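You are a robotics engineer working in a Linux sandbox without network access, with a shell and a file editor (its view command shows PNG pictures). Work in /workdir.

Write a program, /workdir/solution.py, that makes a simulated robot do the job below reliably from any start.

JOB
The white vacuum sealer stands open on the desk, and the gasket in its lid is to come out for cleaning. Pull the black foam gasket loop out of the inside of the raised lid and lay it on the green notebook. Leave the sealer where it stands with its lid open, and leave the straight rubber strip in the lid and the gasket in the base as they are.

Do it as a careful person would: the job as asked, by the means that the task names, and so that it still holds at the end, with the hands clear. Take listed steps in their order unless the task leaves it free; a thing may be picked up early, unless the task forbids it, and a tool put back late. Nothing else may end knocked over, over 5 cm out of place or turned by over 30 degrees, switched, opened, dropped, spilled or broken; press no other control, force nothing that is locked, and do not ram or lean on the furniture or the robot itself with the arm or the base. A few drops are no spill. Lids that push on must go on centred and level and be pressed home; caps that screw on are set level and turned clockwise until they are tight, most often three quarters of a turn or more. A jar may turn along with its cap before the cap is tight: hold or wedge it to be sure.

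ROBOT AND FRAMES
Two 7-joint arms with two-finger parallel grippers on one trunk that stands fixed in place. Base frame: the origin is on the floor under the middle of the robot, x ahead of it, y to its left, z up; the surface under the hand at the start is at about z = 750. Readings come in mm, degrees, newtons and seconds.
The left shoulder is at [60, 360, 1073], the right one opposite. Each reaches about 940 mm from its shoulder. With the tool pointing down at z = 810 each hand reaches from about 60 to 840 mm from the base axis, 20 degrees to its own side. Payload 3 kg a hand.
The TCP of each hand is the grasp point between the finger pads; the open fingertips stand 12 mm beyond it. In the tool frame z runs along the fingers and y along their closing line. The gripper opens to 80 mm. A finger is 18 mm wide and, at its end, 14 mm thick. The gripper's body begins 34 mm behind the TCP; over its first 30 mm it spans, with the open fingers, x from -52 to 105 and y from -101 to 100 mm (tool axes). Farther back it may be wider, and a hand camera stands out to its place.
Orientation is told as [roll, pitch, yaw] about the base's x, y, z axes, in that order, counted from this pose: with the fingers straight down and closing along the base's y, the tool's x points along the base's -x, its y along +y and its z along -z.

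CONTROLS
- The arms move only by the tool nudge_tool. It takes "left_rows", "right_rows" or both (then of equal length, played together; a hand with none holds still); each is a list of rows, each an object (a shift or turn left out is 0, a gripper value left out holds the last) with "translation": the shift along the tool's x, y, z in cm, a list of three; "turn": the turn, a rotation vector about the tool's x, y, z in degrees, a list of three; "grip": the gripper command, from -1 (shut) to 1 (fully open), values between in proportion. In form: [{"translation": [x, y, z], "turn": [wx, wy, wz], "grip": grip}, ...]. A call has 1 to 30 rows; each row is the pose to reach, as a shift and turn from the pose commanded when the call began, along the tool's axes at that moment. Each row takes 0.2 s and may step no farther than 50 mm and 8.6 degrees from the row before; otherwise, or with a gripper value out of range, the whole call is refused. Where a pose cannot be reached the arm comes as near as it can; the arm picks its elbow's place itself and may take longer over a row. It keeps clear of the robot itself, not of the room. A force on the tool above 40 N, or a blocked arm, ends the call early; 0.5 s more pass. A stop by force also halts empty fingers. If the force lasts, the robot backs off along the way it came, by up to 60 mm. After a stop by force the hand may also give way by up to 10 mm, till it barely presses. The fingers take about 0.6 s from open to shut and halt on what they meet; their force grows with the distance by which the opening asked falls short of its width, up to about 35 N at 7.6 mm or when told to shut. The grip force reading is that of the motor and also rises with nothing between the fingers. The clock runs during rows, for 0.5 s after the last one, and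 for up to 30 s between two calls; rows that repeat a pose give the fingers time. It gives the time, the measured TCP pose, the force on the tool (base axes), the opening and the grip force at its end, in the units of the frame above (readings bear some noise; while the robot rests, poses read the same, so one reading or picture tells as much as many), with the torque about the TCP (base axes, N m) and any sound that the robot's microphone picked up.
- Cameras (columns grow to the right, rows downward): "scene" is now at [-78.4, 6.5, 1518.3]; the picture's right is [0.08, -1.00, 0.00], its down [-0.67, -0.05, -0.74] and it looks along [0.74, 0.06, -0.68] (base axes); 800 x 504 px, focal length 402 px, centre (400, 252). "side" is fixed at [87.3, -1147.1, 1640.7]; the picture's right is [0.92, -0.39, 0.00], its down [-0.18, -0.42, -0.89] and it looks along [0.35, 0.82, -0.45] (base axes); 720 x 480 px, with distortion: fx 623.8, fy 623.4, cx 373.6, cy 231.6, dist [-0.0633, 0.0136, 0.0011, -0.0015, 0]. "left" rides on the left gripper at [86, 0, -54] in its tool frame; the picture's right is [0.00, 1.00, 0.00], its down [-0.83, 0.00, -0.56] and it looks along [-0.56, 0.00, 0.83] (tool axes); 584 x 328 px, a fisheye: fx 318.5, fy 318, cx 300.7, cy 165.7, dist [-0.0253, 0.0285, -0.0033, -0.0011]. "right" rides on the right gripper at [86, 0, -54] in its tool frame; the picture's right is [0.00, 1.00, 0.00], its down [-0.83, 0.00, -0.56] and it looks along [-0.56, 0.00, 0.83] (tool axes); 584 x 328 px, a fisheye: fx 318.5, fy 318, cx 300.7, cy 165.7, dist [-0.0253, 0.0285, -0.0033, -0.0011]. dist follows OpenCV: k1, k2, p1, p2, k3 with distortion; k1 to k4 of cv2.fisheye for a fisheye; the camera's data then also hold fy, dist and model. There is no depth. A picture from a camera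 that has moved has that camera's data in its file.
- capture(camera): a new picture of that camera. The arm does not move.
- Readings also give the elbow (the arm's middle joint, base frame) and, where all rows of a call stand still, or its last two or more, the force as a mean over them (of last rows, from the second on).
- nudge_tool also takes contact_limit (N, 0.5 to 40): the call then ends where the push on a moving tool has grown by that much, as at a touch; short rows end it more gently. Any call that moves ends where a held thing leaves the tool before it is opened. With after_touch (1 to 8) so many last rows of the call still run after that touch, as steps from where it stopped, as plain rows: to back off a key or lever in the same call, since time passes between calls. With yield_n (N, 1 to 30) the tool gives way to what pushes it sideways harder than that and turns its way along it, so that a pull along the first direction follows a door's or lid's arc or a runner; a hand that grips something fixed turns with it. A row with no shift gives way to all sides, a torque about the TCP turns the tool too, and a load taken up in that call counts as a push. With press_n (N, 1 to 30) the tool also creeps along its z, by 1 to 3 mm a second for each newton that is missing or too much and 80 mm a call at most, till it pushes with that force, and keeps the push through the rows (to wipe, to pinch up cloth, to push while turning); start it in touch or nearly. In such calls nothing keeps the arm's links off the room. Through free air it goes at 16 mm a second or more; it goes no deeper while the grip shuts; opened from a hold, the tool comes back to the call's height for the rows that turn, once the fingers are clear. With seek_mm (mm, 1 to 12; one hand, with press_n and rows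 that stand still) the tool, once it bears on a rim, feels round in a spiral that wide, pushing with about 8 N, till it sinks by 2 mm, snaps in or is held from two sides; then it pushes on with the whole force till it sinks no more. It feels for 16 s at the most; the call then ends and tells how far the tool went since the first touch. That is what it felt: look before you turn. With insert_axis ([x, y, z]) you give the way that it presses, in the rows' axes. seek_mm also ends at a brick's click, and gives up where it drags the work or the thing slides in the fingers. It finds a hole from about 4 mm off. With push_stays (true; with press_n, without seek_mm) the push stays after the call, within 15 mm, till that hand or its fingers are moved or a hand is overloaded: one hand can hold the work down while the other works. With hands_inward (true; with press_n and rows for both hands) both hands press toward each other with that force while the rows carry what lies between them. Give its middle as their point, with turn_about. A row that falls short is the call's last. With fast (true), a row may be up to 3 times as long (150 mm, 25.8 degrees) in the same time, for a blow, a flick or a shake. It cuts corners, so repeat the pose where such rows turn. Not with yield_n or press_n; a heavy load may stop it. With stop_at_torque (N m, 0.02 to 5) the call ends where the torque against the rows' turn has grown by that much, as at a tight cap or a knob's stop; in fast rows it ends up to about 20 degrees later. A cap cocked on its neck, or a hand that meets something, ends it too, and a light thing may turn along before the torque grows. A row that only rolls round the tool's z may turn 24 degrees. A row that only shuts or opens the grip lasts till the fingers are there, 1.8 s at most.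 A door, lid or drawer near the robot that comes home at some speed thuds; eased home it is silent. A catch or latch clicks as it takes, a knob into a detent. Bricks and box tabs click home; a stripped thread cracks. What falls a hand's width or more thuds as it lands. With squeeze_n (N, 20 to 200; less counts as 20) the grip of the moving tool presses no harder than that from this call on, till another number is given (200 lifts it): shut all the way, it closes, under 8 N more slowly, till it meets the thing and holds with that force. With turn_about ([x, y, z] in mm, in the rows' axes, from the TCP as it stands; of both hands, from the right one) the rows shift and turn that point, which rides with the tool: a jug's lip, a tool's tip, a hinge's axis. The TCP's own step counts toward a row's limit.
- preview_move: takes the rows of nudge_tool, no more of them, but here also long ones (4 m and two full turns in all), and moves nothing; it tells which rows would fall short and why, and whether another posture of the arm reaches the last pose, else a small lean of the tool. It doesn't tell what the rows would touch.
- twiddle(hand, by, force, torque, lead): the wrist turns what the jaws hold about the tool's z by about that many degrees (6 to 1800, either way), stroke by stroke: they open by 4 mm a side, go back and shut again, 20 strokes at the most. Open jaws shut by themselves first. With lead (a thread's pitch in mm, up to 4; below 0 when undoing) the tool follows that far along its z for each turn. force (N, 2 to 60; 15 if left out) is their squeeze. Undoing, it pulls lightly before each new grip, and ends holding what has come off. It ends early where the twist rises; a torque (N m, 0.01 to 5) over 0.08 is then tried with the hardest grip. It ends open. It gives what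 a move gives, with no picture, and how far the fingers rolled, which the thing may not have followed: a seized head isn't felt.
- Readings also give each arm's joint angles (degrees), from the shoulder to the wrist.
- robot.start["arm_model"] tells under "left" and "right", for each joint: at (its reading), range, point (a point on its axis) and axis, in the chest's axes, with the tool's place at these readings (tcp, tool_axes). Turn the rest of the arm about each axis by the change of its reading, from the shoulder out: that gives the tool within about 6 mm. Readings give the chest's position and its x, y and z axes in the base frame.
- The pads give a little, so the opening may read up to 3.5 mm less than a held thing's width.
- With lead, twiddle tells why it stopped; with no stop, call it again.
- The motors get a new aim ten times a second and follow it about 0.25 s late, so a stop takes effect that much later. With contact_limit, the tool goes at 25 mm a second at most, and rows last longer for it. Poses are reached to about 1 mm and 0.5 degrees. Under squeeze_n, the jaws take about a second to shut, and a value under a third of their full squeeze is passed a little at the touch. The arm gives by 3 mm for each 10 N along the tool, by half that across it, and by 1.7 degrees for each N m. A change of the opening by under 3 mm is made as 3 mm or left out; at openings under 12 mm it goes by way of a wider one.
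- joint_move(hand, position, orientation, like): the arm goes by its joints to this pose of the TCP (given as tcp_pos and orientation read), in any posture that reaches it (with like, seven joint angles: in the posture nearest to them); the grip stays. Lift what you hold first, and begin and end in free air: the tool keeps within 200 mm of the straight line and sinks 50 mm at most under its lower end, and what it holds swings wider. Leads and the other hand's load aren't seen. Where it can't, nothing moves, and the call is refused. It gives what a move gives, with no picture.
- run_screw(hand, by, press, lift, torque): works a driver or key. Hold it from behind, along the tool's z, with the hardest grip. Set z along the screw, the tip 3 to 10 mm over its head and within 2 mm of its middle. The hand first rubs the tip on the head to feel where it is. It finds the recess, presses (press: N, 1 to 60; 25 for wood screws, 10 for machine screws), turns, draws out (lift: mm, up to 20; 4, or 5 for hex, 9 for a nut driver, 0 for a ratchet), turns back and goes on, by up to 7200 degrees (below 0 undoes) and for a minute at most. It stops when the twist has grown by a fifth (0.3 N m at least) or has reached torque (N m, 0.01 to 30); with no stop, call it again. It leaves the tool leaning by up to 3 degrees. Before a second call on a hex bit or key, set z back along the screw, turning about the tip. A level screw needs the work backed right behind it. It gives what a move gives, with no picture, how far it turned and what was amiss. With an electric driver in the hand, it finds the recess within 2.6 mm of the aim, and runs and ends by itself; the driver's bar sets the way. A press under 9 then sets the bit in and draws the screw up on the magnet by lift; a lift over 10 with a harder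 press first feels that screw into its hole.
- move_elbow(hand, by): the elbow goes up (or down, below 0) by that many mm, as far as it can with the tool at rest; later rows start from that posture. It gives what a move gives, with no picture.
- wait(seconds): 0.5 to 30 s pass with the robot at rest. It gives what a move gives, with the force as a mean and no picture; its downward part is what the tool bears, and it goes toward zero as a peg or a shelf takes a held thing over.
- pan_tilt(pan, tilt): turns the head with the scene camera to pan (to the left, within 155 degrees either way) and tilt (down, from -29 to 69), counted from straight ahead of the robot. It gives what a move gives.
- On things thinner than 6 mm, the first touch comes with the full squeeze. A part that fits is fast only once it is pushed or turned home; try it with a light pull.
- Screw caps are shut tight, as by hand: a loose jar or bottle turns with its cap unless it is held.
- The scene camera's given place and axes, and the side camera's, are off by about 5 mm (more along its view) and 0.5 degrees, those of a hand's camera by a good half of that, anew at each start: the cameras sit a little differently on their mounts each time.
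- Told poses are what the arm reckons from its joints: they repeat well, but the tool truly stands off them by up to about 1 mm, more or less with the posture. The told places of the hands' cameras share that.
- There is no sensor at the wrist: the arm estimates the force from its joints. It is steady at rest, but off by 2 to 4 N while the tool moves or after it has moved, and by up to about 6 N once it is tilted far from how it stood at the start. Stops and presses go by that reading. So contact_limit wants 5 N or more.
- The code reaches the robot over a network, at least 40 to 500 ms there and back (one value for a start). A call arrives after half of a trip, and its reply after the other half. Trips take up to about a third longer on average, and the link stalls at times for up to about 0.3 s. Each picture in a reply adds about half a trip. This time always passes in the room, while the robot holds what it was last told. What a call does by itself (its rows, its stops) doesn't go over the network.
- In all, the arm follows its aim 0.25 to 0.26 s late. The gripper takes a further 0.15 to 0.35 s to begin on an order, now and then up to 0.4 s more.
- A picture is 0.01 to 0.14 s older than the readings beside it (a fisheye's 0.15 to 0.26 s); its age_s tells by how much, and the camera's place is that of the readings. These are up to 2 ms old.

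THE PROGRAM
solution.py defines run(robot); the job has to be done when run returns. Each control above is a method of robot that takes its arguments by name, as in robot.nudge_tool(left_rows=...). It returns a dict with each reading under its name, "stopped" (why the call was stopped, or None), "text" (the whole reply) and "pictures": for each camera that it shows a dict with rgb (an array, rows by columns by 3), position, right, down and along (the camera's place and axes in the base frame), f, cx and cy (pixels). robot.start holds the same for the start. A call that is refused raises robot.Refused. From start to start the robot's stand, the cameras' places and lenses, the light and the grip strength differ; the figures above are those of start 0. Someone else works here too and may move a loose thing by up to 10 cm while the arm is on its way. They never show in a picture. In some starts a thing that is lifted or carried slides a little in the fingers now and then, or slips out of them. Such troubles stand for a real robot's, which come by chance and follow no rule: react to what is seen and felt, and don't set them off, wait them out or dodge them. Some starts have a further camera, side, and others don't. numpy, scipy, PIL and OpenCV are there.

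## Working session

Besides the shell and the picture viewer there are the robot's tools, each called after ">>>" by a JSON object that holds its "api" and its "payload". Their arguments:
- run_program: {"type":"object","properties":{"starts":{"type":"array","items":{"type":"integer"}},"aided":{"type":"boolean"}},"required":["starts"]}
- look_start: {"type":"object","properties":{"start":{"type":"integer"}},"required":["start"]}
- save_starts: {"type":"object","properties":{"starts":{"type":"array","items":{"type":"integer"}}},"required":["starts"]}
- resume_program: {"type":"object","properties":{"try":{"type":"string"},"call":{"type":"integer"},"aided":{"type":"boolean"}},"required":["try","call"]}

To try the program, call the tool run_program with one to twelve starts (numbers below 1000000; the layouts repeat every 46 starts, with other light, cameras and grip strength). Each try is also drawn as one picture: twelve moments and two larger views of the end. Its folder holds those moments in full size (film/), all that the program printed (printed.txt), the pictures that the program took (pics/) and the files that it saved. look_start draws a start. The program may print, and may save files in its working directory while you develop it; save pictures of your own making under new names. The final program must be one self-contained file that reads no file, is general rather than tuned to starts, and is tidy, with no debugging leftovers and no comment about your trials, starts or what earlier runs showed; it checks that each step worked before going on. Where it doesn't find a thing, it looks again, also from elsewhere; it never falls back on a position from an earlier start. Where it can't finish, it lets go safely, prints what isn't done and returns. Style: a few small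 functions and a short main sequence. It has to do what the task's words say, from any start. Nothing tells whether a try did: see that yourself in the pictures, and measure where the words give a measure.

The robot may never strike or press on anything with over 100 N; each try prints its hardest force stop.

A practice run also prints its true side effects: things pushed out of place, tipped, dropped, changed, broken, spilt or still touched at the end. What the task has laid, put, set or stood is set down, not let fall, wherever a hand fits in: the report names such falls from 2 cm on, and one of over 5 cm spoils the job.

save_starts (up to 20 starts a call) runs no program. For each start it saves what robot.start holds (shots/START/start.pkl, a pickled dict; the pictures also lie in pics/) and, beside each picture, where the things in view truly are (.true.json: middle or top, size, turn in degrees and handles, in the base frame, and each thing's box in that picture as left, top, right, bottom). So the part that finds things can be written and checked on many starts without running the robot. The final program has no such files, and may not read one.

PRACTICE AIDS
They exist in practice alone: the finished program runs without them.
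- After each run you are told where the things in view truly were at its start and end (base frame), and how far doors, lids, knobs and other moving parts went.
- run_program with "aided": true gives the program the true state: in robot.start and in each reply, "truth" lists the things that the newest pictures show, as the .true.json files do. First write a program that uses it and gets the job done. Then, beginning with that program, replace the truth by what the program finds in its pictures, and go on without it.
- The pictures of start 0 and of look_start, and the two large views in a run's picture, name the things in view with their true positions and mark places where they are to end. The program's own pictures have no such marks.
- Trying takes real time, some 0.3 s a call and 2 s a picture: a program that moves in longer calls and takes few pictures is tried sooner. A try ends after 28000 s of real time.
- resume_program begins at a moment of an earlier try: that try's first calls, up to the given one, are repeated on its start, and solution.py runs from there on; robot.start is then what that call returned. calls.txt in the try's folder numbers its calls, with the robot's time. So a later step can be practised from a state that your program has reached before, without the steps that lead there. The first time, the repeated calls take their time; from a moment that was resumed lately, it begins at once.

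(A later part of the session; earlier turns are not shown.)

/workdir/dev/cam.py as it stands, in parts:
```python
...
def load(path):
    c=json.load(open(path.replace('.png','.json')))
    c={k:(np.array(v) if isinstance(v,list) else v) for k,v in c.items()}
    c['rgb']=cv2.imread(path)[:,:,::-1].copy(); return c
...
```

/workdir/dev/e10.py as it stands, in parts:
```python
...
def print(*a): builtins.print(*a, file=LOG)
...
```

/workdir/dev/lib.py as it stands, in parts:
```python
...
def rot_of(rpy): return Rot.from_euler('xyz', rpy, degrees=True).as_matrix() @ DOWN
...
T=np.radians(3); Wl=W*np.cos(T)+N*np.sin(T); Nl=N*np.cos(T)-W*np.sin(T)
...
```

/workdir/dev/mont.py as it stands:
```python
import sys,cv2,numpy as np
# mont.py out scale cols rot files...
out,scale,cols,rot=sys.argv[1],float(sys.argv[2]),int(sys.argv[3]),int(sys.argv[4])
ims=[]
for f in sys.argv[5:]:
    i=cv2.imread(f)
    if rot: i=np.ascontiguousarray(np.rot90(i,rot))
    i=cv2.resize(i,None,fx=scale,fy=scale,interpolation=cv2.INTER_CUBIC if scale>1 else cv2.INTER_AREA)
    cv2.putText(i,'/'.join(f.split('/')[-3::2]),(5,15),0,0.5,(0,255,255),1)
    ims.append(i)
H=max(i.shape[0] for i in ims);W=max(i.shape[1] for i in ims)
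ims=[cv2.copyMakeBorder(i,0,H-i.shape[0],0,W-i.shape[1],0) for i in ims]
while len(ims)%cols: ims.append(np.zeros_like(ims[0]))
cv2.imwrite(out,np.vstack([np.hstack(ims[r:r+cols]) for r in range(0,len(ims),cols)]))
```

>>> {"api": "run_program", "payload": {"starts": [0,1,2,3], "aided": true}}

```text
start 0: the program ran to its end; ended at 87 s after 62 calls; force stops 0; side effects: none; picture: runs/016_start0/film.png
truly, at the start (base frame, mm): sealer lid middle [763.0, 18.0, 815.0], turned to 93.0 degrees (shut 0.0, open 93.0); pink mouse top button middle [581.0, 367.0, 783.0], slid to -0.0 (shut 0.0, open 1.0); function one key middle [683.0, 355.0, 861.0], slid to -0.0 (shut 0.0, open 3.0); escape key middle [662.0, 387.0, 861.0], slid to -0.0 (shut 0.0, open 3.0); function two key middle [693.0, 339.0, 861.0], slid to -0.0 (shut 0.0, open 3.0); round mouse mat middle [568.0, 317.0, 751.0], turned -90.0 degrees; function three key middle [703.0, 323.0, 861.0], slid to -0.0 (shut 0.0, open 3.0); pink mouse middle [579.0, 355.0, 769.0], turned -8.0 degrees; one key middle [668.0, 368.0, 840.0], slid to -0.0 (shut 0.0, open 3.0); two key middle [678.0, 352.0, 840.0], slid to -0.0 (shut 0.0, open 3.0); function four key middle [713.0, 307.0, 861.0], slid to -0.0 (shut 0.0, open 3.0); grave key middle [658.0, 384.0, 840.0], slid to -0.0 (shut 0.0, open 3.0); three key middle [688.0, 336.0, 840.0], slid to -0.0 (shut 0.0, open 3.0); rubber sealing strip length middle [771.0, -108.0, 829.0], turned to -0.0 degrees (shut 0.0, open 50.0); four key middle [699.0, 320.0, 840.0], slid to -0.0 (shut 0.0, open 3.0); pink mouse left button middle [570.0, 389.0, 774.0], slid to -0.0 (shut 0.0, open 1.0)
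truly, at the end (base frame, mm): sealer lid middle [767.0, 18.0, 813.0], turned to 100.0 degrees (shut 0.0, open 93.0); escape key middle [662.0, 387.0, 861.0], slid to -0.0 (shut 0.0, open 3.0); grave key middle [658.0, 384.0, 840.0], slid to -0.0 (shut 0.0, open 3.0); pink mouse left button middle [570.0, 389.0, 774.0], slid to -0.0 (shut 0.0, open 1.0); new sealing strip length middle [500.0, -474.0, 753.0], turned to -0.0 degrees (shut 0.0, open 50.0); function one key middle [683.0, 355.0, 861.0], slid to -0.0 (shut 0.0, open 3.0); one key middle [668.0, 368.0, 840.0], slid to -0.0 (shut 0.0, open 3.0); tab key middle [657.0, 378.0, 822.0], slid to -0.0 (shut 0.0, open 3.0); pink mouse right button middle [598.0, 385.0, 774.0], slid to -0.0 (shut 0.0, open 1.0); two key middle [678.0, 352.0, 840.0], slid to -0.0 (shut 0.0, open 3.0); pink mouse middle [579.0, 355.0, 769.0], turned -8.0 degrees; function two key middle [693.0, 339.0, 861.0], slid to -0.0 (shut 0.0, open 3.0); new sealing strip length middle [500.0, -516.0, 753.0], turned to -0.0 degrees (shut 0.0, open 50.0); q key middle [669.0, 358.0, 822.0], slid to -0.0 (shut 0.0, open 3.0); caps lock key middle [654.0, 374.0, 803.0], slid to -0.0 (shut 0.0, open 3.0); three key middle [688.0, 336.0, 840.0], slid to -0.0 (shut 0.0, open 3.0)
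truly, parts that move: sealer lid turns from 0 (shut) to 93 (open) degrees: 93 at the start, 93 to 100 on the way, 100 at the end; pink mouse top button slides from 0 (shut) to 1 (open) mm: -0 at the start, -0 to -0 on the way, -0 at the end; function one key slides from 0 (shut) to 3 (open) mm: -0 at the start, -0 to -0 on the way, -0 at the end; escape key slides from 0 (shut) to 3 (open) mm: -0 at the start, -0 to -0 on the way, -0 at the end; function two key slides from 0 (shut) to 3 (open) mm: -0 at the start, -0 to -0 on the way, -0 at the end; function three key slides from 0 (shut) to 3 (open) mm: -0 at the start, -0 to -0 on the way, -0 at the end; one key slides from 0 (shut) to 3 (open) mm: -0 at the start, -0 to -0 on the way, -0 at the end; two key slides from 0 (shut) to 3 (open) mm: -0 at the start, -0 to -0 on the way, -0 at the end

start 1: the program ran to its end; ended at 75 s after 62 calls; force stops 0; side effects: none; picture: runs/016_start1/film.png
truly, at the start (base frame, mm): sealer lid middle [813.0, -32.0, 815.0], turned to 93.0 degrees (shut 0.0, open 93.0); function four key middle [763.0, 257.0, 861.0], slid to -0.0 (shut 0.0, open 3.0); function three key middle [753.0, 273.0, 861.0], slid to -0.0 (shut 0.0, open 3.0); function two key middle [743.0, 289.0, 861.0], slid to -0.0 (shut 0.0, open 3.0); function five key middle [778.0, 233.0, 861.0], slid to -0.0 (shut 0.0, open 3.0); function one key middle [732.0, 305.0, 861.0], slid to -0.0 (shut 0.0, open 3.0); function six key middle [788.0, 217.0, 861.0], slid to -0.0 (shut 0.0, open 3.0); five key middle [759.0, 254.0, 840.0], slid to -0.0 (shut 0.0, open 3.0); four key middle [749.0, 270.0, 840.0], slid to -0.0 (shut 0.0, open 3.0); six key middle [769.0, 238.0, 840.0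], slid to -0.0 (shut 0.0, open 3.0); three key middle [738.0, 286.0, 840.0], slid to -0.0 (shut 0.0, open 3.0); function seven key middle [799.0, 200.0, 861.0], slid to -0.0 (shut 0.0, open 3.0); seven key middle [779.0, 222.0, 840.0], slid to -0.0 (shut 0.0, open 3.0); two key middle [728.0, 302.0, 840.0], slid to -0.0 (shut 0.0, open 3.0); escape key middle [712.0, 337.0, 861.0], slid to -0.0 (shut 0.0, open 3.0); eight key middle [789.0, 206.0, 840.0], slid to -0.0 (shut 0.0, open 3.0)
truly, at the end (base frame, mm): sealer lid middle [817.0, -32.0, 813.0], turned to 100.0 degrees (shut 0.0, open 93.0); new sealing strip length middle [550.0, -524.0, 753.0], turned to -0.0 degrees (shut 0.0, open 50.0); new sealing strip length middle [550.0, -566.0, 753.0], turned to -0.0 degrees (shut 0.0, open 50.0); pink mouse left button middle [620.0, 339.0, 774.0], slid to -0.0 (shut 0.0, open 1.0); escape key middle [712.0, 337.0, 861.0], slid to -0.0 (shut 0.0, open 3.0); new sealing strip length middle [550.0, -608.0, 753.0], turned to 0.0 degrees (shut 0.0, open 50.0); grave key middle [708.0, 334.0, 840.0], slid to -0.0 (shut 0.0, open 3.0); steel screw dish middle [612.0, -565.0, 760.0], turned -90.0 degrees; pink mouse right button middle [648.0, 335.0, 774.0], slid to -0.0 (shut 0.0, open 1.0); pink mouse middle [629.0, 305.0, 769.0], turned -8.0 degrees; one key middle [718.0, 318.0, 840.0], slid to -0.0 (shut 0.0, open 3.0); tab key middle [707.0, 328.0, 822.0], slid to -0.0 (shut 0.0, open 3.0); function one key middle [732.0, 305.0, 861.0], slid to -0.0 (shut 0.0, open 3.0); new sealing strip middle [550.0, -650.0, 754.0], turned -90.0 degrees; two key middle [728.0, 302.0, 840.0], slid to -0.0 (shut 0.0, open 3.0); caps lock key middle [704.0, 324.0, 803.0], slid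 to -0.0 (shut 0.0, open 3.0)
truly, parts that move: sealer lid turns from 0 (shut) to 93 (open) degrees: 93 at the start, 93 to 100 on the way, 100 at the end; function four key slides from 0 (shut) to 3 (open) mm: -0 at the start, -0 to -0 on the way, -0 at the end; function three key slides from 0 (shut) to 3 (open) mm: -0 at the start, -0 to -0 on the way, -0 at the end; function two key slides from 0 (shut) to 3 (open) mm: -0 at the start, -0 to -0 on the way, -0 at the end; function five key slides from 0 (shut) to 3 (open) mm: -0 at the start, -0 to -0 on the way, -0 at the end; function one key slides from 0 (shut) to 3 (open) mm: -0 at the start, -0 to -0 on the way, -0 at the end; function six key slides from 0 (shut) to 3 (open) mm: -0 at the start, -0 to -0 on the way, -0 at the end; five key slides from 0 (shut) to 3 (open) mm: -0 at the start, -0 to -0 on the way, -0 at the end

start 2: the program ran to its end; ended at 94 s after 62 calls; force stops 0; side effects: none; picture: runs/016_start2/film.png
truly, at the start (base frame, mm): sealer lid middle [813.0, 68.0, 815.0], turned to 93.0 degrees (shut 0.0, open 93.0); notebook middle [540.0, -70.0, 756.0], turned -90.0 degrees; function two key middle [743.0, 389.0, 861.0], slid to -0.0 (shut 0.0, open 3.0); function one key middle [733.0, 405.0, 861.0], slid to -0.0 (shut 0.0, open 3.0); function three key middle [753.0, 373.0, 861.0], slid to -0.0 (shut 0.0, open 3.0); function four key middle [763.0, 357.0, 861.0], slid to -0.0 (shut 0.0, open 3.0); escape key middle [712.0, 437.0, 861.0], slid to -0.0 (shut 0.0, open 3.0); function five key middle [778.0, 333.0, 861.0], slid to -0.0 (shut 0.0, open 3.0); three key middle [738.0, 386.0, 840.0], slid to -0.0 (shut 0.0, open 3.0); two key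 middle [728.0, 402.0, 840.0], slid to -0.0 (shut 0.0, open 3.0); four key middle [749.0, 370.0, 840.0], slid to -0.0 (shut 0.0, open 3.0); one key middle [718.0, 418.0, 840.0], slid to -0.0 (shut 0.0, open 3.0); five key middle [759.0, 354.0, 840.0], slid to -0.0 (shut 0.0, open 3.0); function six key middle [788.0, 317.0, 861.0], slid to -0.0 (shut 0.0, open 3.0); grave key middle [708.0, 434.0, 840.0], slid to -0.0 (shut 0.0, open 3.0); six key middle [769.0, 338.0, 840.0], slid to -0.0 (shut 0.0, open 3.0)
truly, at the end (base frame, mm): sealer lid middle [817.0, 68.0, 813.0], turned to 100.0 degrees (shut 0.0, open 93.0); new sealing strip length middle [550.0, -424.0, 753.0], turned to -0.0 degrees (shut 0.0, open 50.0); new sealing strip length middle [550.0, -466.0, 753.0], turned to -0.0 degrees (shut 0.0, open 50.0); pink mouse left button middle [620.0, 439.0, 774.0], slid to -0.0 (shut 0.0, open 1.0); escape key middle [712.0, 437.0, 861.0], slid to -0.0 (shut 0.0, open 3.0); grave key middle [708.0, 434.0, 840.0], slid to -0.0 (shut 0.0, open 3.0); pink mouse middle [629.0, 405.0, 769.0], turned -8.0 degrees; new sealing strip length middle [550.0, -508.0, 753.0], turned to 0.0 degrees (shut 0.0, open 50.0); pink mouse right button middle [648.0, 435.0, 774.0], slid to -0.0 (shut 0.0, open 1.0); function one key middle [733.0, 405.0, 861.0], slid to -0.0 (shut 0.0, open 3.0); one key middle [718.0, 418.0, 840.0], slid to -0.0 (shut 0.0, open 3.0); round mouse mat middle [618.0, 367.0, 751.0], turned -90.0 degrees; tab key middle [707.0, 428.0, 822.0], slid to -0.0 (shut 0.0, open 3.0); steel screw dish middle [612.0, -465.0, 760.0], turned -90.0 degrees; two key middle [728.0, 402.0, 840.0], slid to -0.0 (shut 0.0, open 3.0); function two key middle [743.0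, 389.0, 861.0], slid to -0.0 (shut 0.0, open 3.0)
truly, parts that move: sealer lid turns from 0 (shut) to 93 (open) degrees: 93 at the start, 93 to 100 on the way, 100 at the end; function two key slides from 0 (shut) to 3 (open) mm: -0 at the start, -0 to -0 on the way, -0 at the end; function one key slides from 0 (shut) to 3 (open) mm: -0 at the start, -0 to -0 on the way, -0 at the end; function three key slides from 0 (shut) to 3 (open) mm: -0 at the start, -0 to -0 on the way, -0 at the end; function four key slides from 0 (shut) to 3 (open) mm: -0 at the start, -0 to -0 on the way, -0 at the end; escape key slides from 0 (shut) to 3 (open) mm: -0 at the start, -0 to -0 on the way, -0 at the end; function five key slides from 0 (shut) to 3 (open) mm: -0 at the start, -0 to -0 on the way, -0 at the end; three key slides from 0 (shut) to 3 (open) mm: -0 at the start, -0 to -0 on the way, -0 at the end

start 3: the program ran to its end; ended at 76 s after 62 calls; force stops 0; side effects: none; picture: runs/016_start3/film.png
truly, at the start (base frame, mm): sealer lid middle [863.0, 18.0, 815.0], turned to 93.0 degrees (shut 0.0, open 93.0); escape key middle [762.0, 387.0, 861.0], slid to -0.0 (shut 0.0, open 3.0); function one key middle [783.0, 355.0, 861.0], slid to -0.0 (shut 0.0, open 3.0); function two key middle [793.0, 339.0, 861.0], slid to -0.0 (shut 0.0, open 3.0); one key middle [768.0, 368.0, 840.0], slid to -0.0 (shut 0.0, open 3.0); grave key middle [758.0, 384.0, 840.0], slid to -0.0 (shut 0.0, open 3.0); function three key middle [803.0, 323.0, 861.0], slid to -0.0 (shut 0.0, open 3.0); two key middle [778.0, 352.0, 840.0], slid to -0.0 (shut 0.0, open 3.0); three key middle [788.0, 336.0, 840.0], slid to -0.0 (shut 0.0, open 3.0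); pink mouse middle [679.0, 355.0, 769.0], turned -8.0 degrees; round mouse mat middle [668.0, 317.0, 751.0], turned -90.0 degrees; function four key middle [813.0, 307.0, 861.0], slid to -0.0 (shut 0.0, open 3.0); four key middle [799.0, 320.0, 840.0], slid to -0.0 (shut 0.0, open 3.0); tab key middle [757.0, 378.0, 822.0], slid to -0.0 (shut 0.0, open 3.0); q key middle [769.0, 358.0, 822.0], slid to -0.0 (shut 0.0, open 3.0); pink mouse left button middle [670.0, 389.0, 774.0], slid to -0.0 (shut 0.0, open 1.0)
truly, at the end (base frame, mm): sealer lid middle [867.0, 18.0, 813.0], turned to 100.0 degrees (shut 0.0, open 93.0); new sealing strip length middle [600.0, -474.0, 753.0], turned to -0.0 degrees (shut 0.0, open 50.0); new sealing strip length middle [600.0, -516.0, 753.0], turned to -0.0 degrees (shut 0.0, open 50.0); new sealing strip length middle [600.0, -558.0, 753.0], turned to 0.0 degrees (shut 0.0, open 50.0); steel screw dish middle [662.0, -515.0, 760.0], turned -90.0 degrees; pink mouse left button middle [670.0, 389.0, 774.0], slid to -0.0 (shut 0.0, open 1.0); new sealing strip middle [600.0, -600.0, 754.0], turned -90.0 degrees; escape key middle [762.0, 387.0, 861.0], slid to -0.0 (shut 0.0, open 3.0); pink mouse middle [679.0, 355.0, 769.0], turned -8.0 degrees; pink mouse right button middle [698.0, 385.0, 774.0], slid to -0.0 (shut 0.0, open 1.0); grave key middle [758.0, 384.0, 840.0], slid to -0.0 (shut 0.0, open 3.0); round mouse mat middle [668.0, 317.0, 751.0], turned -90.0 degrees; upper foam gasket middle [587.0, -113.0, 766.0], turned -150.0 degrees; one key middle [768.0, 368.0, 840.0], slid to -0.0 (shut 0.0, open 3.0); tab key middle [757.0, 378.0, 822.0], slid to -0.0 (shut 0.0, open 3.0); notebook middle [590.0, -120.0, 756.0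], turned -90.0 degrees
truly, parts that move: sealer lid turns from 0 (shut) to 93 (open) degrees: 93 at the start, 93 to 100 on the way, 100 at the end; escape key slides from 0 (shut) to 3 (open) mm: -0 at the start, -0 to -0 on the way, -0 at the end; function one key slides from 0 (shut) to 3 (open) mm: -0 at the start, -0 to -0 on the way, -0 at the end; function two key slides from 0 (shut) to 3 (open) mm: -0 at the start, -0 to -0 on the way, -0 at the end; one key slides from 0 (shut) to 3 (open) mm: -0 at the start, -0 to -0 on the way, -0 at the end; grave key slides from 0 (shut) to 3 (open) mm: -0 at the start, -0 to -0 on the way, -0 at the end; function three key slides from 0 (shut) to 3 (open) mm: -0 at the start, -0 to -0 on the way, -0 at the end; two key slides from 0 (shut) to 3 (open) mm: -0 at the start, -0 to -0 on the way, -0 at the end
```

```bash
cd /workdir && for s in 0 1 2 3; do echo == $s; grep -e '>>' -e heel -e '^G' -e 'stopped' runs/016_start$s/log.txt | cut -c1-130; tail -1 runs/016_start$s/log.txt | cut -c1-300; done
```

```text
== 0
heel [-53.7   9.7  -1.9] [-7.2  4.1 19.7] 58.1
  >> pre [  -2.9 -143.3   18.8] [-0.5 -1.8 -0.6] 9.9
  >> in [   4.8 -143.1   19. ] [-2.8 -1.3 -1.7] 9.9
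G 1.9 34.8 [-3.9 -4.  -0.7]
  >> shut [   4.7 -144.3   19.5] [-4.2 -3.4 -1.5] 1.9
  >> 3 [   4.1 -144.3   19.6] [-0.4 -3.9 -0.9] 1.9
  >> 1 [   1.4 -143.    19. ] [ 0.2 -3.6 -0.6] 1.9
  >> -1 [  -1.3 -142.6   19. ] [ 0.3 -4.3 -0.8] 1.9
  >> -3 [  -3.1 -141.8   18.9] [ 0.  -1.4 -0.6] 1.9
  >> -6 [  -5.6 -143.1   19.1] [ 0.  -1.6 -0.9] 1.9
  >> -9 [  -9.  -142.6   19.2] [ 0.1 -1.6 -2. ] 1.9
  >> -15 [ -14.7 -143.1   18.6] [-1.4 -0.3 -1.2] 1.9
G 9.9 0.1 [-0.8 -2.   2.6]
     T [('sealer l', [767.0, 18.0, 813.0], 100.0, None)]
== 1
heel [-52.8   9.8  -2.1] [-5.8  5.7 20.4] 58.6
  >> pre [  -2.8 -142.8   18.4] [-2.1 -1.7  0.1] 9.9
  >> in [   4.9 -142.9   19.2] [-3.8  1.1 -0.1] 10.0
G 1.9 40.9 [-3.1 -2.   3.4]
  >> shut [   4.4 -143.6   19.8] [-3.9 -1.6  2.8] 1.9
  >> 3 [   4.  -143.9   19.8] [-0.8 -1.   3.2] 1.9
  >> 1 [   1.4 -142.7   18.3] [-0.3  0.6 -1. ] 1.9
  >> -1 [  -1.2 -142.1   18.3] [-1.1 -1.2  0.5] 1.9
  >> -3 [  -2.6 -142.1   18.6] [-2.   1.4 -0.5] 1.9
  >> -6 [  -5.8 -142.8   19.5] [-1.4 -0.7 -1.4] 1.9
  >> -9 [  -8.8 -143.1   18.5] [-0.9 -1.2  1. ] 1.9
  >> -15 [ -15.2 -142.3   19. ] [ 0.8  0.2 -0.2] 1.9
G 9.8 0.0 [ 0.4 -1.   0.2]
     T [('sealer l', [817.0, -32.0, 813.0], 100.0, None)]
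== 2
heel [-53.4  10.4  -2.2] [-4.5  3.1 19.9] 58.0
  >> pre [  -3.2 -143.3   18.7] [-0.9 -0.2 -1.2] 8.5
  >> in [   4.8 -142.3   19.6] [-3.3  0.  -0.5] 8.5
G 2.3 26.0 [-4.5 -0.3  1.3]
  >> shut [   5.1 -143.2   19.7] [-4.7  0.3  0.5] 2.3
  >> 3 [   4.3 -143.2   19.8] [0.6 1.4 1.9] 2.3
  >> 1 [   1.2 -142.7   18.3] [ 0.9 -0.   0.7] 2.3
  >> -1 [  -1.2 -142.3   18.6] [1.5 0.6 1.1] 2.3
  >> -3 [  -2.8 -142.1   18.4] [ 1.  -0.1 -0.9] 2.3
  >> -6 [  -5.8 -143.1   18.9] [ 1.   0.6 -1.7] 2.1
  >> -9 [  -9.3 -142.5   18.9] [ 2.4  3.  -0.1] 2.1
  >> -15 [ -14.9 -142.8   19.6] [ 0.3  0.4 -0.4] 2.1
G 10.1 0.1 [-1.9 -0.2  0.1]
     T [('sealer l', [817.0, 68.0, 813.0], 100.0, None), ('upper fo', [538.0, -66.0, 766.0], -151.0, 0)]
== 3
heel [-54.   10.4  -2.1] [-8.5  4.7 19.9] 57.8
  >> pre [  -3.2 -142.7   19.1] [-2.  -1.1  3.5] 8.8
  >> in [   5.  -142.5   19. ] [-3.1 -1.7  4.2] 8.8
G 2.4 21.1 [-3.5 -2.7  3.6]
  >> shut [   4.5 -143.4   19. ] [-4.4 -2.2  2.9] 2.4
  >> 3 [   3.2 -143.2   19. ] [-2.7 -2.4  3.9] 2.4
  >> 1 [   1.6 -143.1   18.6] [-1.2 -2.7  3.3] 2.4
  >> -1 [  -0.7 -142.6   18.8] [-0.6 -2.3  2.1] 2.0
  >> -3 [  -2.6 -143.5   18.8] [-1.  -2.   2.5] 2.0
  >> -6 [  -5.8 -142.7   18.9] [-1.7 -2.3  2.5] 2.0
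  >> -9 [  -9.3 -142.5   19.4] [-1.5 -2.1  3. ] 2.0
  >> -15 [ -15.1 -142.9   19.2] [-1.5 -1.   3.3] 2.0
G 10.2 0.1 [-1.5 -0.5  2.5]
     T [('sealer l', [867.0, 18.0, 813.0], 100.0, None), ('upper fo', [587.0, -113.0, 766.0], -150.0, 0), ('notebook', [590.0, -120.0, 756.0], -90.0, 0)]
```

```bash
cd /workdir && for s in 0 1 2 3; do echo == $s; grep -A1 -e 'LOOK R[5-9]' -e 'LOOK R10' runs/016_start$s/log.txt | grep -o "('upper fo[^)]*)" | tr '\n' ' '; echo; done; ls runs/016_start3/pics/*.png | tr '\n' ' '; python dev/mont.py /tmp/v/a.png 1.0 3 2 $(ls runs/016_start3/pics/*_left.png | tail -3) $(ls runs/016_start3/pics/*_right.png | tail -10); python dev/mont.py /tmp/v/b.png 1.0 2 0 $(ls runs/016_start3/pics/*_scene.png | tail -4)
```

```text
== 0
('upper fo', [737.0, 15.0, 804.0], -82.0, 80) ('upper fo', [645.0, 4.0, 825.0], -83.0, 80) ('upper fo', [486.0, -113.0, 795.0], -150.0, 0) ('upper fo', [487.0, -115.0, 767.0], -151.0, 1) ('upper fo', [485.0, -112.0, 766.0], -149.0, 0) ('upper fo', [485.0, -112.0, 766.0], -149.0, 0) 
== 1
('upper fo', [787.0, -34.0, 804.0], -82.0, 80) ('upper fo', [695.0, -47.0, 825.0], -82.0, 80) ('upper fo', [536.0, -164.0, 795.0], -150.0, 1) ('upper fo', [536.0, -164.0, 766.0], -150.0, 1) ('upper fo', [537.0, -163.0, 766.0], -150.0, 0) ('upper fo', [537.0, -163.0, 766.0], -150.0, 0) 
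== 2
('upper fo', [790.0, 65.0, 802.0], -83.0, 79) ('upper fo', [699.0, 52.0, 823.0], -84.0, 80) ('upper fo', [537.0, -65.0, 786.0], -150.0, 5) ('upper fo', [538.0, -65.0, 771.0], -150.0, 5) ('upper fo', [538.0, -66.0, 766.0], -151.0, 0) ('upper fo', [538.0, -66.0, 766.0], -151.0, 0) 
== 3
('upper fo', [838.0, 15.0, 804.0], -83.0, 80) ('upper fo', [745.0, 3.0, 825.0], -82.0, 80) ('upper fo', [587.0, -114.0, 794.0], -150.0, 1) ('upper fo', [587.0, -113.0, 767.0], -150.0, 1) ('upper fo', [587.0, -113.0, 766.0], -150.0, 0) ('upper fo', [587.0, -113.0, 766.0], -150.0, 0) 
runs/016_start3/pics/000_left.png runs/016_start3/pics/000_right.png runs/016_start3/pics/000_scene.png runs/016_start3/pics/000_side.png runs/016_start3/pics/005_scene.png runs/016_start3/pics/009_left.png runs/016_start3/pics/013_left.png runs/016_start3/pics/019_left.png runs/016_start3/pics/024_right.png runs/016_start3/pics/027_right.png runs/016_start3/pics/032_right.png runs/016_start3/pics/035_right.png runs/016_start3/pics/047_right.png runs/016_start3/pics/053_right.png runs/016_start3/pics/054_scene.png runs/016_start3/pics/058_right.png runs/016_start3/pics/059_scene.png runs/016_start3/pics/062_right.png runs/016_start3/pics/066_right.png runs/016_start3/pics/069_right.png runs/016_start3/pics/073_scene.png 
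```

View /tmp/v/a.png

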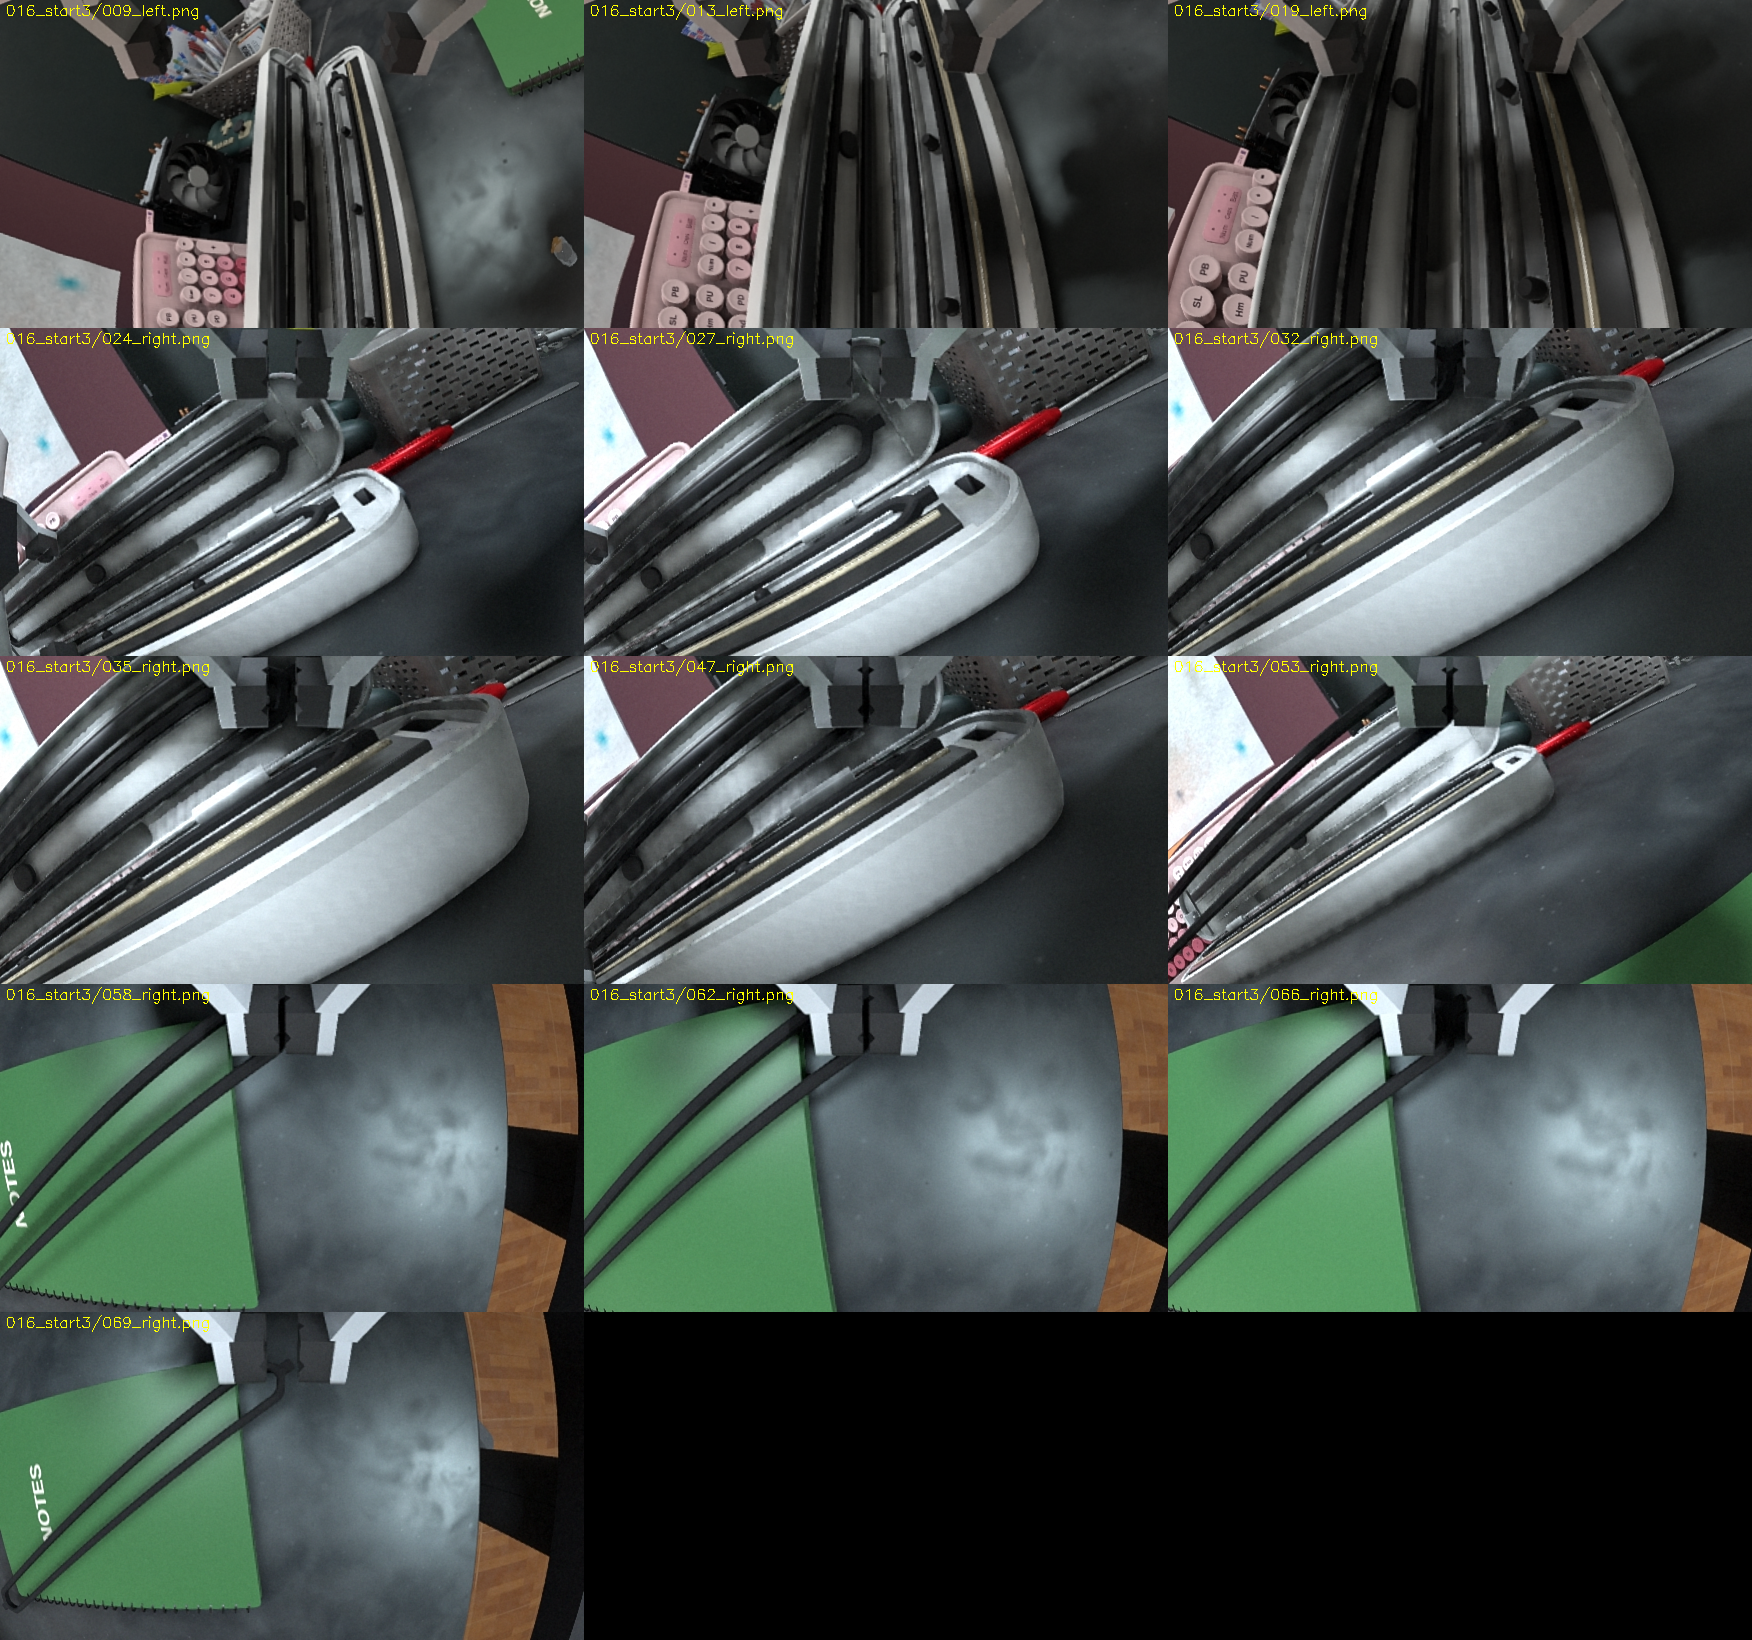

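View /tmp/v/b.png

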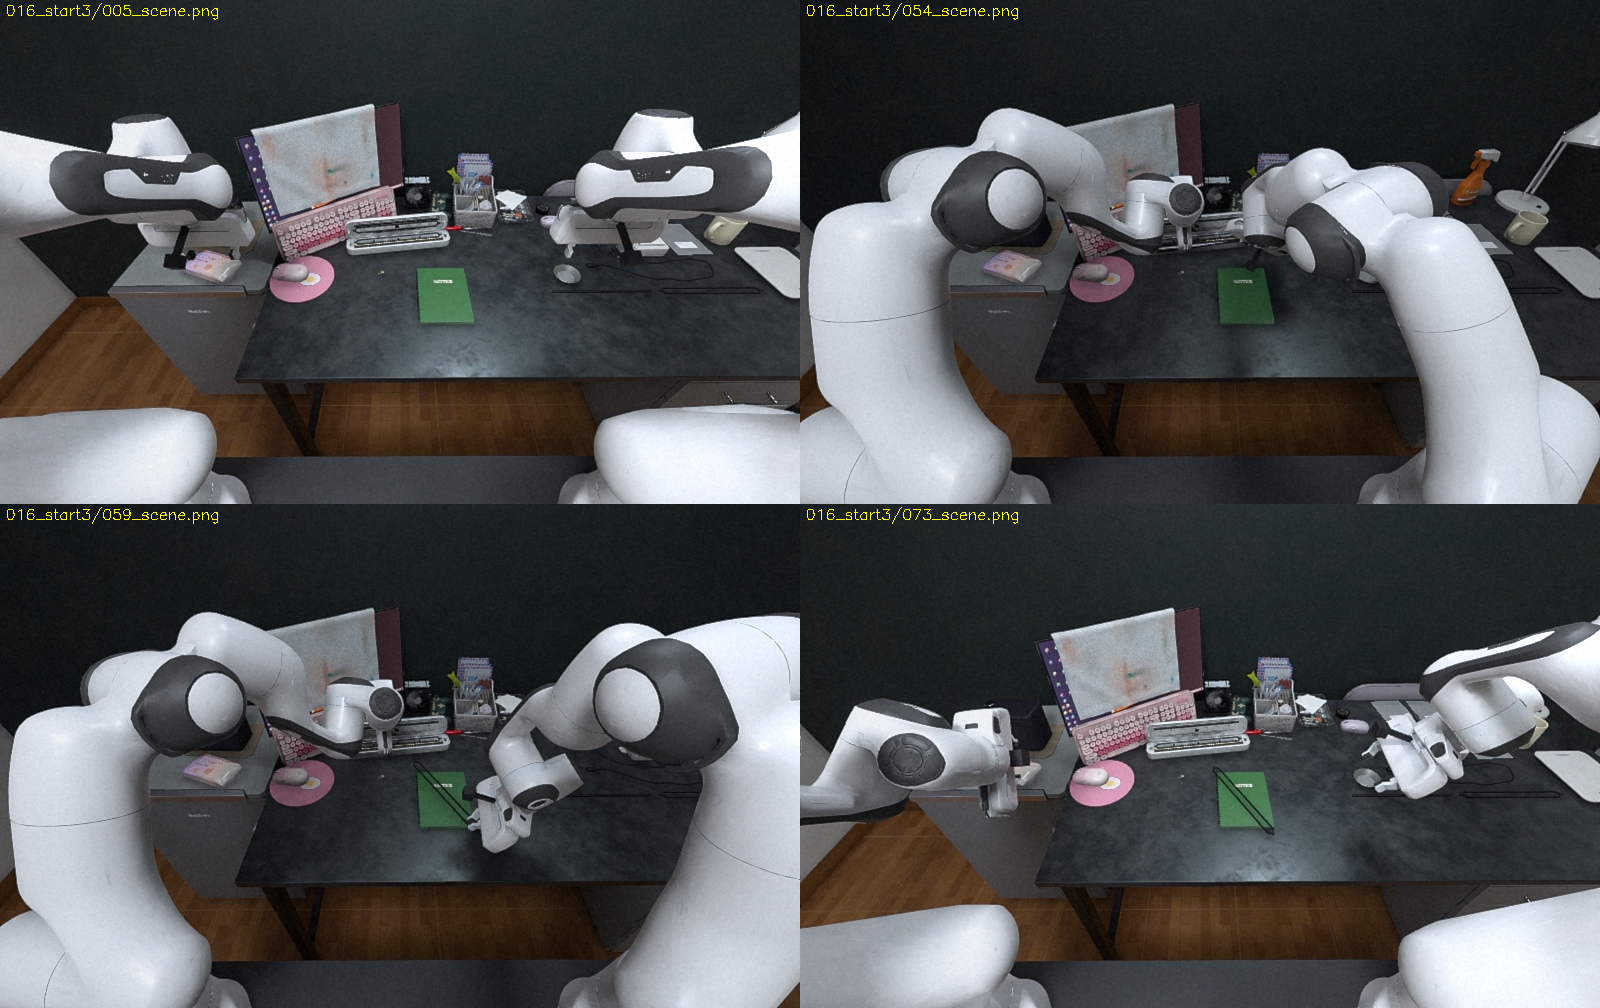

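```bash
cd /workdir && grep -A100 'LOOK R5' runs/016_start2/log.txt | cut -c1-330; python dev/mont.py /tmp/v/a.png 1.0 3 2 $(ls runs/016_start2/pics/*_right.png | tail -6)
```

```text
LOOK R5 2.3 [792.4, -79.5, 809.3] [36.9, -30.2, -19.4]
     T [('sealer l', [816.0, 68.0, 814.0], 100.0, None), ('upper fo', [790.0, 65.0, 802.0], -83.0, 79), ('rubber s', [809.0, 67.0, 828.0], -82.0, 81), ('vacuum s', [769.0, 62.0, 768.0], -82.0, 1)]
left 60.2 err [ 2.1  0.4 -9.3] F [3.1 1.1 5.1] gap 59.1 0.1 q [ 20.  49.   2.  89. -94.  22.  24.] None
left 62.3 err [ -0.5   0.1 -11.7] F [-0.4 -0.5 -0.6] gap 60.0 0.0 q [ 19.  22.   2. 115. -93.  21.  22.] None
     T [('sealer l', [817.0, 68.0, 813.0], 100.0, None), ('upper fo', [791.0, 65.0, 801.0], -83.0, 79), ('rubber s', [810.0, 67.0, 828.0], -82.0, 80), ('vacuum s', [770.0, 62.0, 768.0], -82.0, 0)]
right 65.0 err [ 0.4 -0.2 -0.3] F [1.1 0.9 0.4] gap 2.3 26.4 q [ 44.  42. -20. 103. 126.  19. -78.] None
LOOK R6 2.3 [699.9, -92.3, 830.2] [37.6, -30.4, -19.8]
     T [('sealer l', [817.0, 68.0, 813.0], 100.0, None), ('upper fo', [699.0, 52.0, 823.0], -84.0, 80), ('rubber s', [810.0, 67.0, 828.0], -82.0, 80), ('notebook', [540.0, -70.0, 756.0], -90.0, 0), ('vacuum s', [770.0, 62.0, 768.0], -82.0, 0)]
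     T [('sealer l', [817.0, 68.0, 813.0], 100.0, None), ('upper fo', [699.0, 52.0, 823.0], -84.0, 80), ('rubber s', [810.0, 67.0, 828.0], -82.0, 80), ('notebook', [540.0, -70.0, 756.0], -90.0, 0), ('vacuum s', [770.0, 62.0, 768.0], -82.0, 0)]
right 72.7 err [ 0.6 -1.2 -0.4] F [-2.4 -0.4  1. ] gap 2.1 25.9 q [ 27.  14.  -0. 150. 102.  36.  24.] None
LOOK R7 2.1 [410.1, -132.4, 808.1] [0.4, 41.8, -95.2]
     T [('sealer l', [817.0, 68.0, 813.0], 100.0, None), ('upper fo', [537.0, -65.0, 786.0], -150.0, 5), ('notebook', [540.0, -70.0, 756.0], -90.0, 0), ('rubber s', [810.0, 67.0, 828.0], -82.0, 80), ('vacuum s', [770.0, 62.0, 768.0], -82.0, 0)]
     T [('sealer l', [817.0, 68.0, 813.0], 100.0, None), ('upper fo', [537.0, -65.0, 786.0], -150.0, 5), ('notebook', [540.0, -70.0, 756.0], -90.0, 0), ('rubber s', [810.0, 67.0, 828.0], -82.0, 80), ('vacuum s', [770.0, 62.0, 768.0], -82.0, 0)]
right 77.3 err [ 0.4 -0.4  0.3] F [-3.2  0.1  2. ] gap 2.3 26.4 q [ 26.  19.  -0. 148. 108.  37.  18.] None
LOOK R8 2.1 [410.4, -132.0, 779.7] [0.7, 42.1, -95.0]
     T [('sealer l', [817.0, 68.0, 813.0], 100.0, None), ('upper fo', [538.0, -65.0, 771.0], -150.0, 5), ('notebook', [540.0, -70.0, 756.0], -90.0, 0), ('rubber s', [810.0, 67.0, 828.0], -82.0, 80), ('vacuum s', [770.0, 62.0, 768.0], -82.0, 0)]
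G 10.1 0.1 [-1.9 -0.2  0.1]
LOOK R9 10.1 [409.3, -131.8, 779.6] [0.7, 42.1, -95.0]
     T [('sealer l', [817.0, 68.0, 813.0], 100.0, None), ('upper fo', [538.0, -66.0, 766.0], -151.0, 0), ('notebook', [540.0, -70.0, 756.0], -90.0, 0), ('rubber s', [810.0, 67.0, 828.0], -82.0, 80), ('vacuum s', [770.0, 62.0, 768.0], -82.0, 0)]
right 85.3 err [-0.2 -0.8 -0.6] F [-1.7  2.5  0.4] gap 10.1 0.1 q [ 27.   8.   0. 152.  99.  35.  30.] None
LOOK R10 10.1 [409.8, -132.3, 837.8] [0.7, 42.1, -95.0]
     T [('sealer l', [817.0, 68.0, 813.0], 100.0, None), ('upper fo', [538.0, -66.0, 766.0], -151.0, 0), ('notebook', [540.0, -70.0, 756.0], -90.0, 0), ('rubber s', [810.0, 67.0, 828.0], -82.0, 80), ('vacuum s', [770.0, 62.0, 768.0], -82.0, 0)]
right 90.0 err [-0.8 -0.7 -0.2] F [-2.7  1.6 -1.7] gap 79.8 0.0 q [  5. -26. -18. 160.  41.  58.  58.] None
left 93.7 err [ 0.   0.3 -6.3] F [ 0.1 -0.4  1.3] gap 60.0 0.0 q [ -10.  -29.  -12.  160. -116.   -6.   13.] None
     T [('sealer l', [817.0, 68.0, 813.0], 100.0, None), ('upper fo', [538.0, -66.0, 766.0], -151.0, 0)]
```

View /tmp/v/a.png

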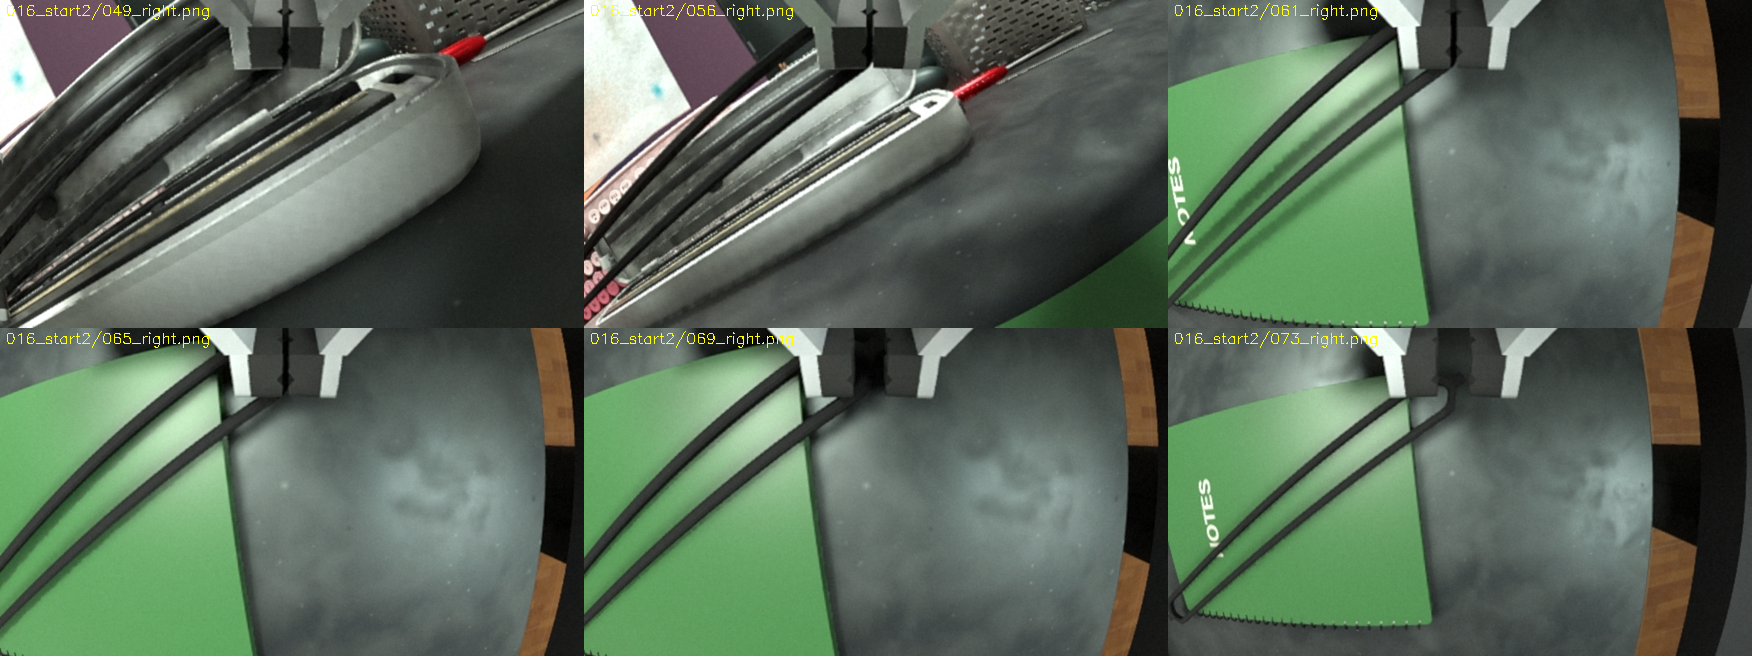

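```bash
cd /workdir && cat > dev/fing.py <<'EOF'
import pickle,glob,numpy as np,cv2,sys
sys.path.insert(0,'/workdir/dev')
from cam import *
from lib import rot_of
res=[];mounts=[]
for f in sorted(glob.glob('/workdir/shots/*/start.pkl')):
    st=pickle.load(open(f,'rb'))
    for h in ('left','right'):
        c=st['pictures'][h]; p=np.array(st[h+'_tcp_pos']); R=rot_of(st[h+'_orientation'])
        A=np.array([c['right'],c['down'],c['along']])@R
        mounts.append(np.r_[R.T@(np.array(c['position'])-p),A.ravel(),st[h+'_finger_gap']])
mounts=np.array(mounts); np.set_printoptions(precision=4,suppress=True,linewidth=200)
print(mounts.mean(0));print(mounts.std(0)); print({k:v for k,v in c.items() if k!='rgb'})
EOF
python dev/fing.py; cat runs/016_start3/pics/027_right.json; grep LOOK runs/016_start3/log.txt | head -5
```

```text
[ 86.1706  -0.1059 -54.7899   0.       1.       0.0001  -0.8269   0.      -0.5624  -0.5624  -0.0001   0.8269  80.0058]
[0.5294 0.4495 0.3472 0.001  0.     0.001  0.0006 0.001  0.0008 0.0008 0.0009 0.0006 0.0908]
{'position': array([ 526. , -199.4, 1035.6]), 'right': array([ 0.0009,  1.    , -0.0009]), 'down': array([ 0.8266, -0.0003,  0.5628]), 'along': array([ 0.5628, -0.0013, -0.8266]), 'f': 318.5, 'cx': 300.7, 'cy': 165.7, 'fy': 318.0, 'dist': array([-0.0253,  0.0285, -0.0033, -0.0011]), 'model': 'fisheye', 'age_s': 0.175}
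{"position": [736.3, -142.8, 827.6], "right": [-0.0195, 0.853, 0.5215], "down": [0.3481, -0.4832, 0.8034], "along": [0.9372, 0.1972, -0.2875], "f": 318.5, "cx": 300.7, "cy": 165.7, "fy": 318.0, "dist": [-0.0253, 0.0285, -0.0033, -0.0011], "model": "fisheye", "age_s": 0.173}LOOK L1 79.9 [749.8, 12.7, 924.3] [47.1, -0.1, -82.4]
LOOK L2 59.8 [794.0, 18.8, 854.3] [47.1, -0.1, -82.4]
LOOK L3 57.5 [815.6, 22.0, 822.0] [46.4, 0.0, -82.4]
LOOK R1 8.8 [810.2, -152.2, 845.6] [37.2, -30.2, -19.6]
LOOK R2 8.8 [837.5, -143.9, 832.7] [37.2, -30.2, -19.6]
```

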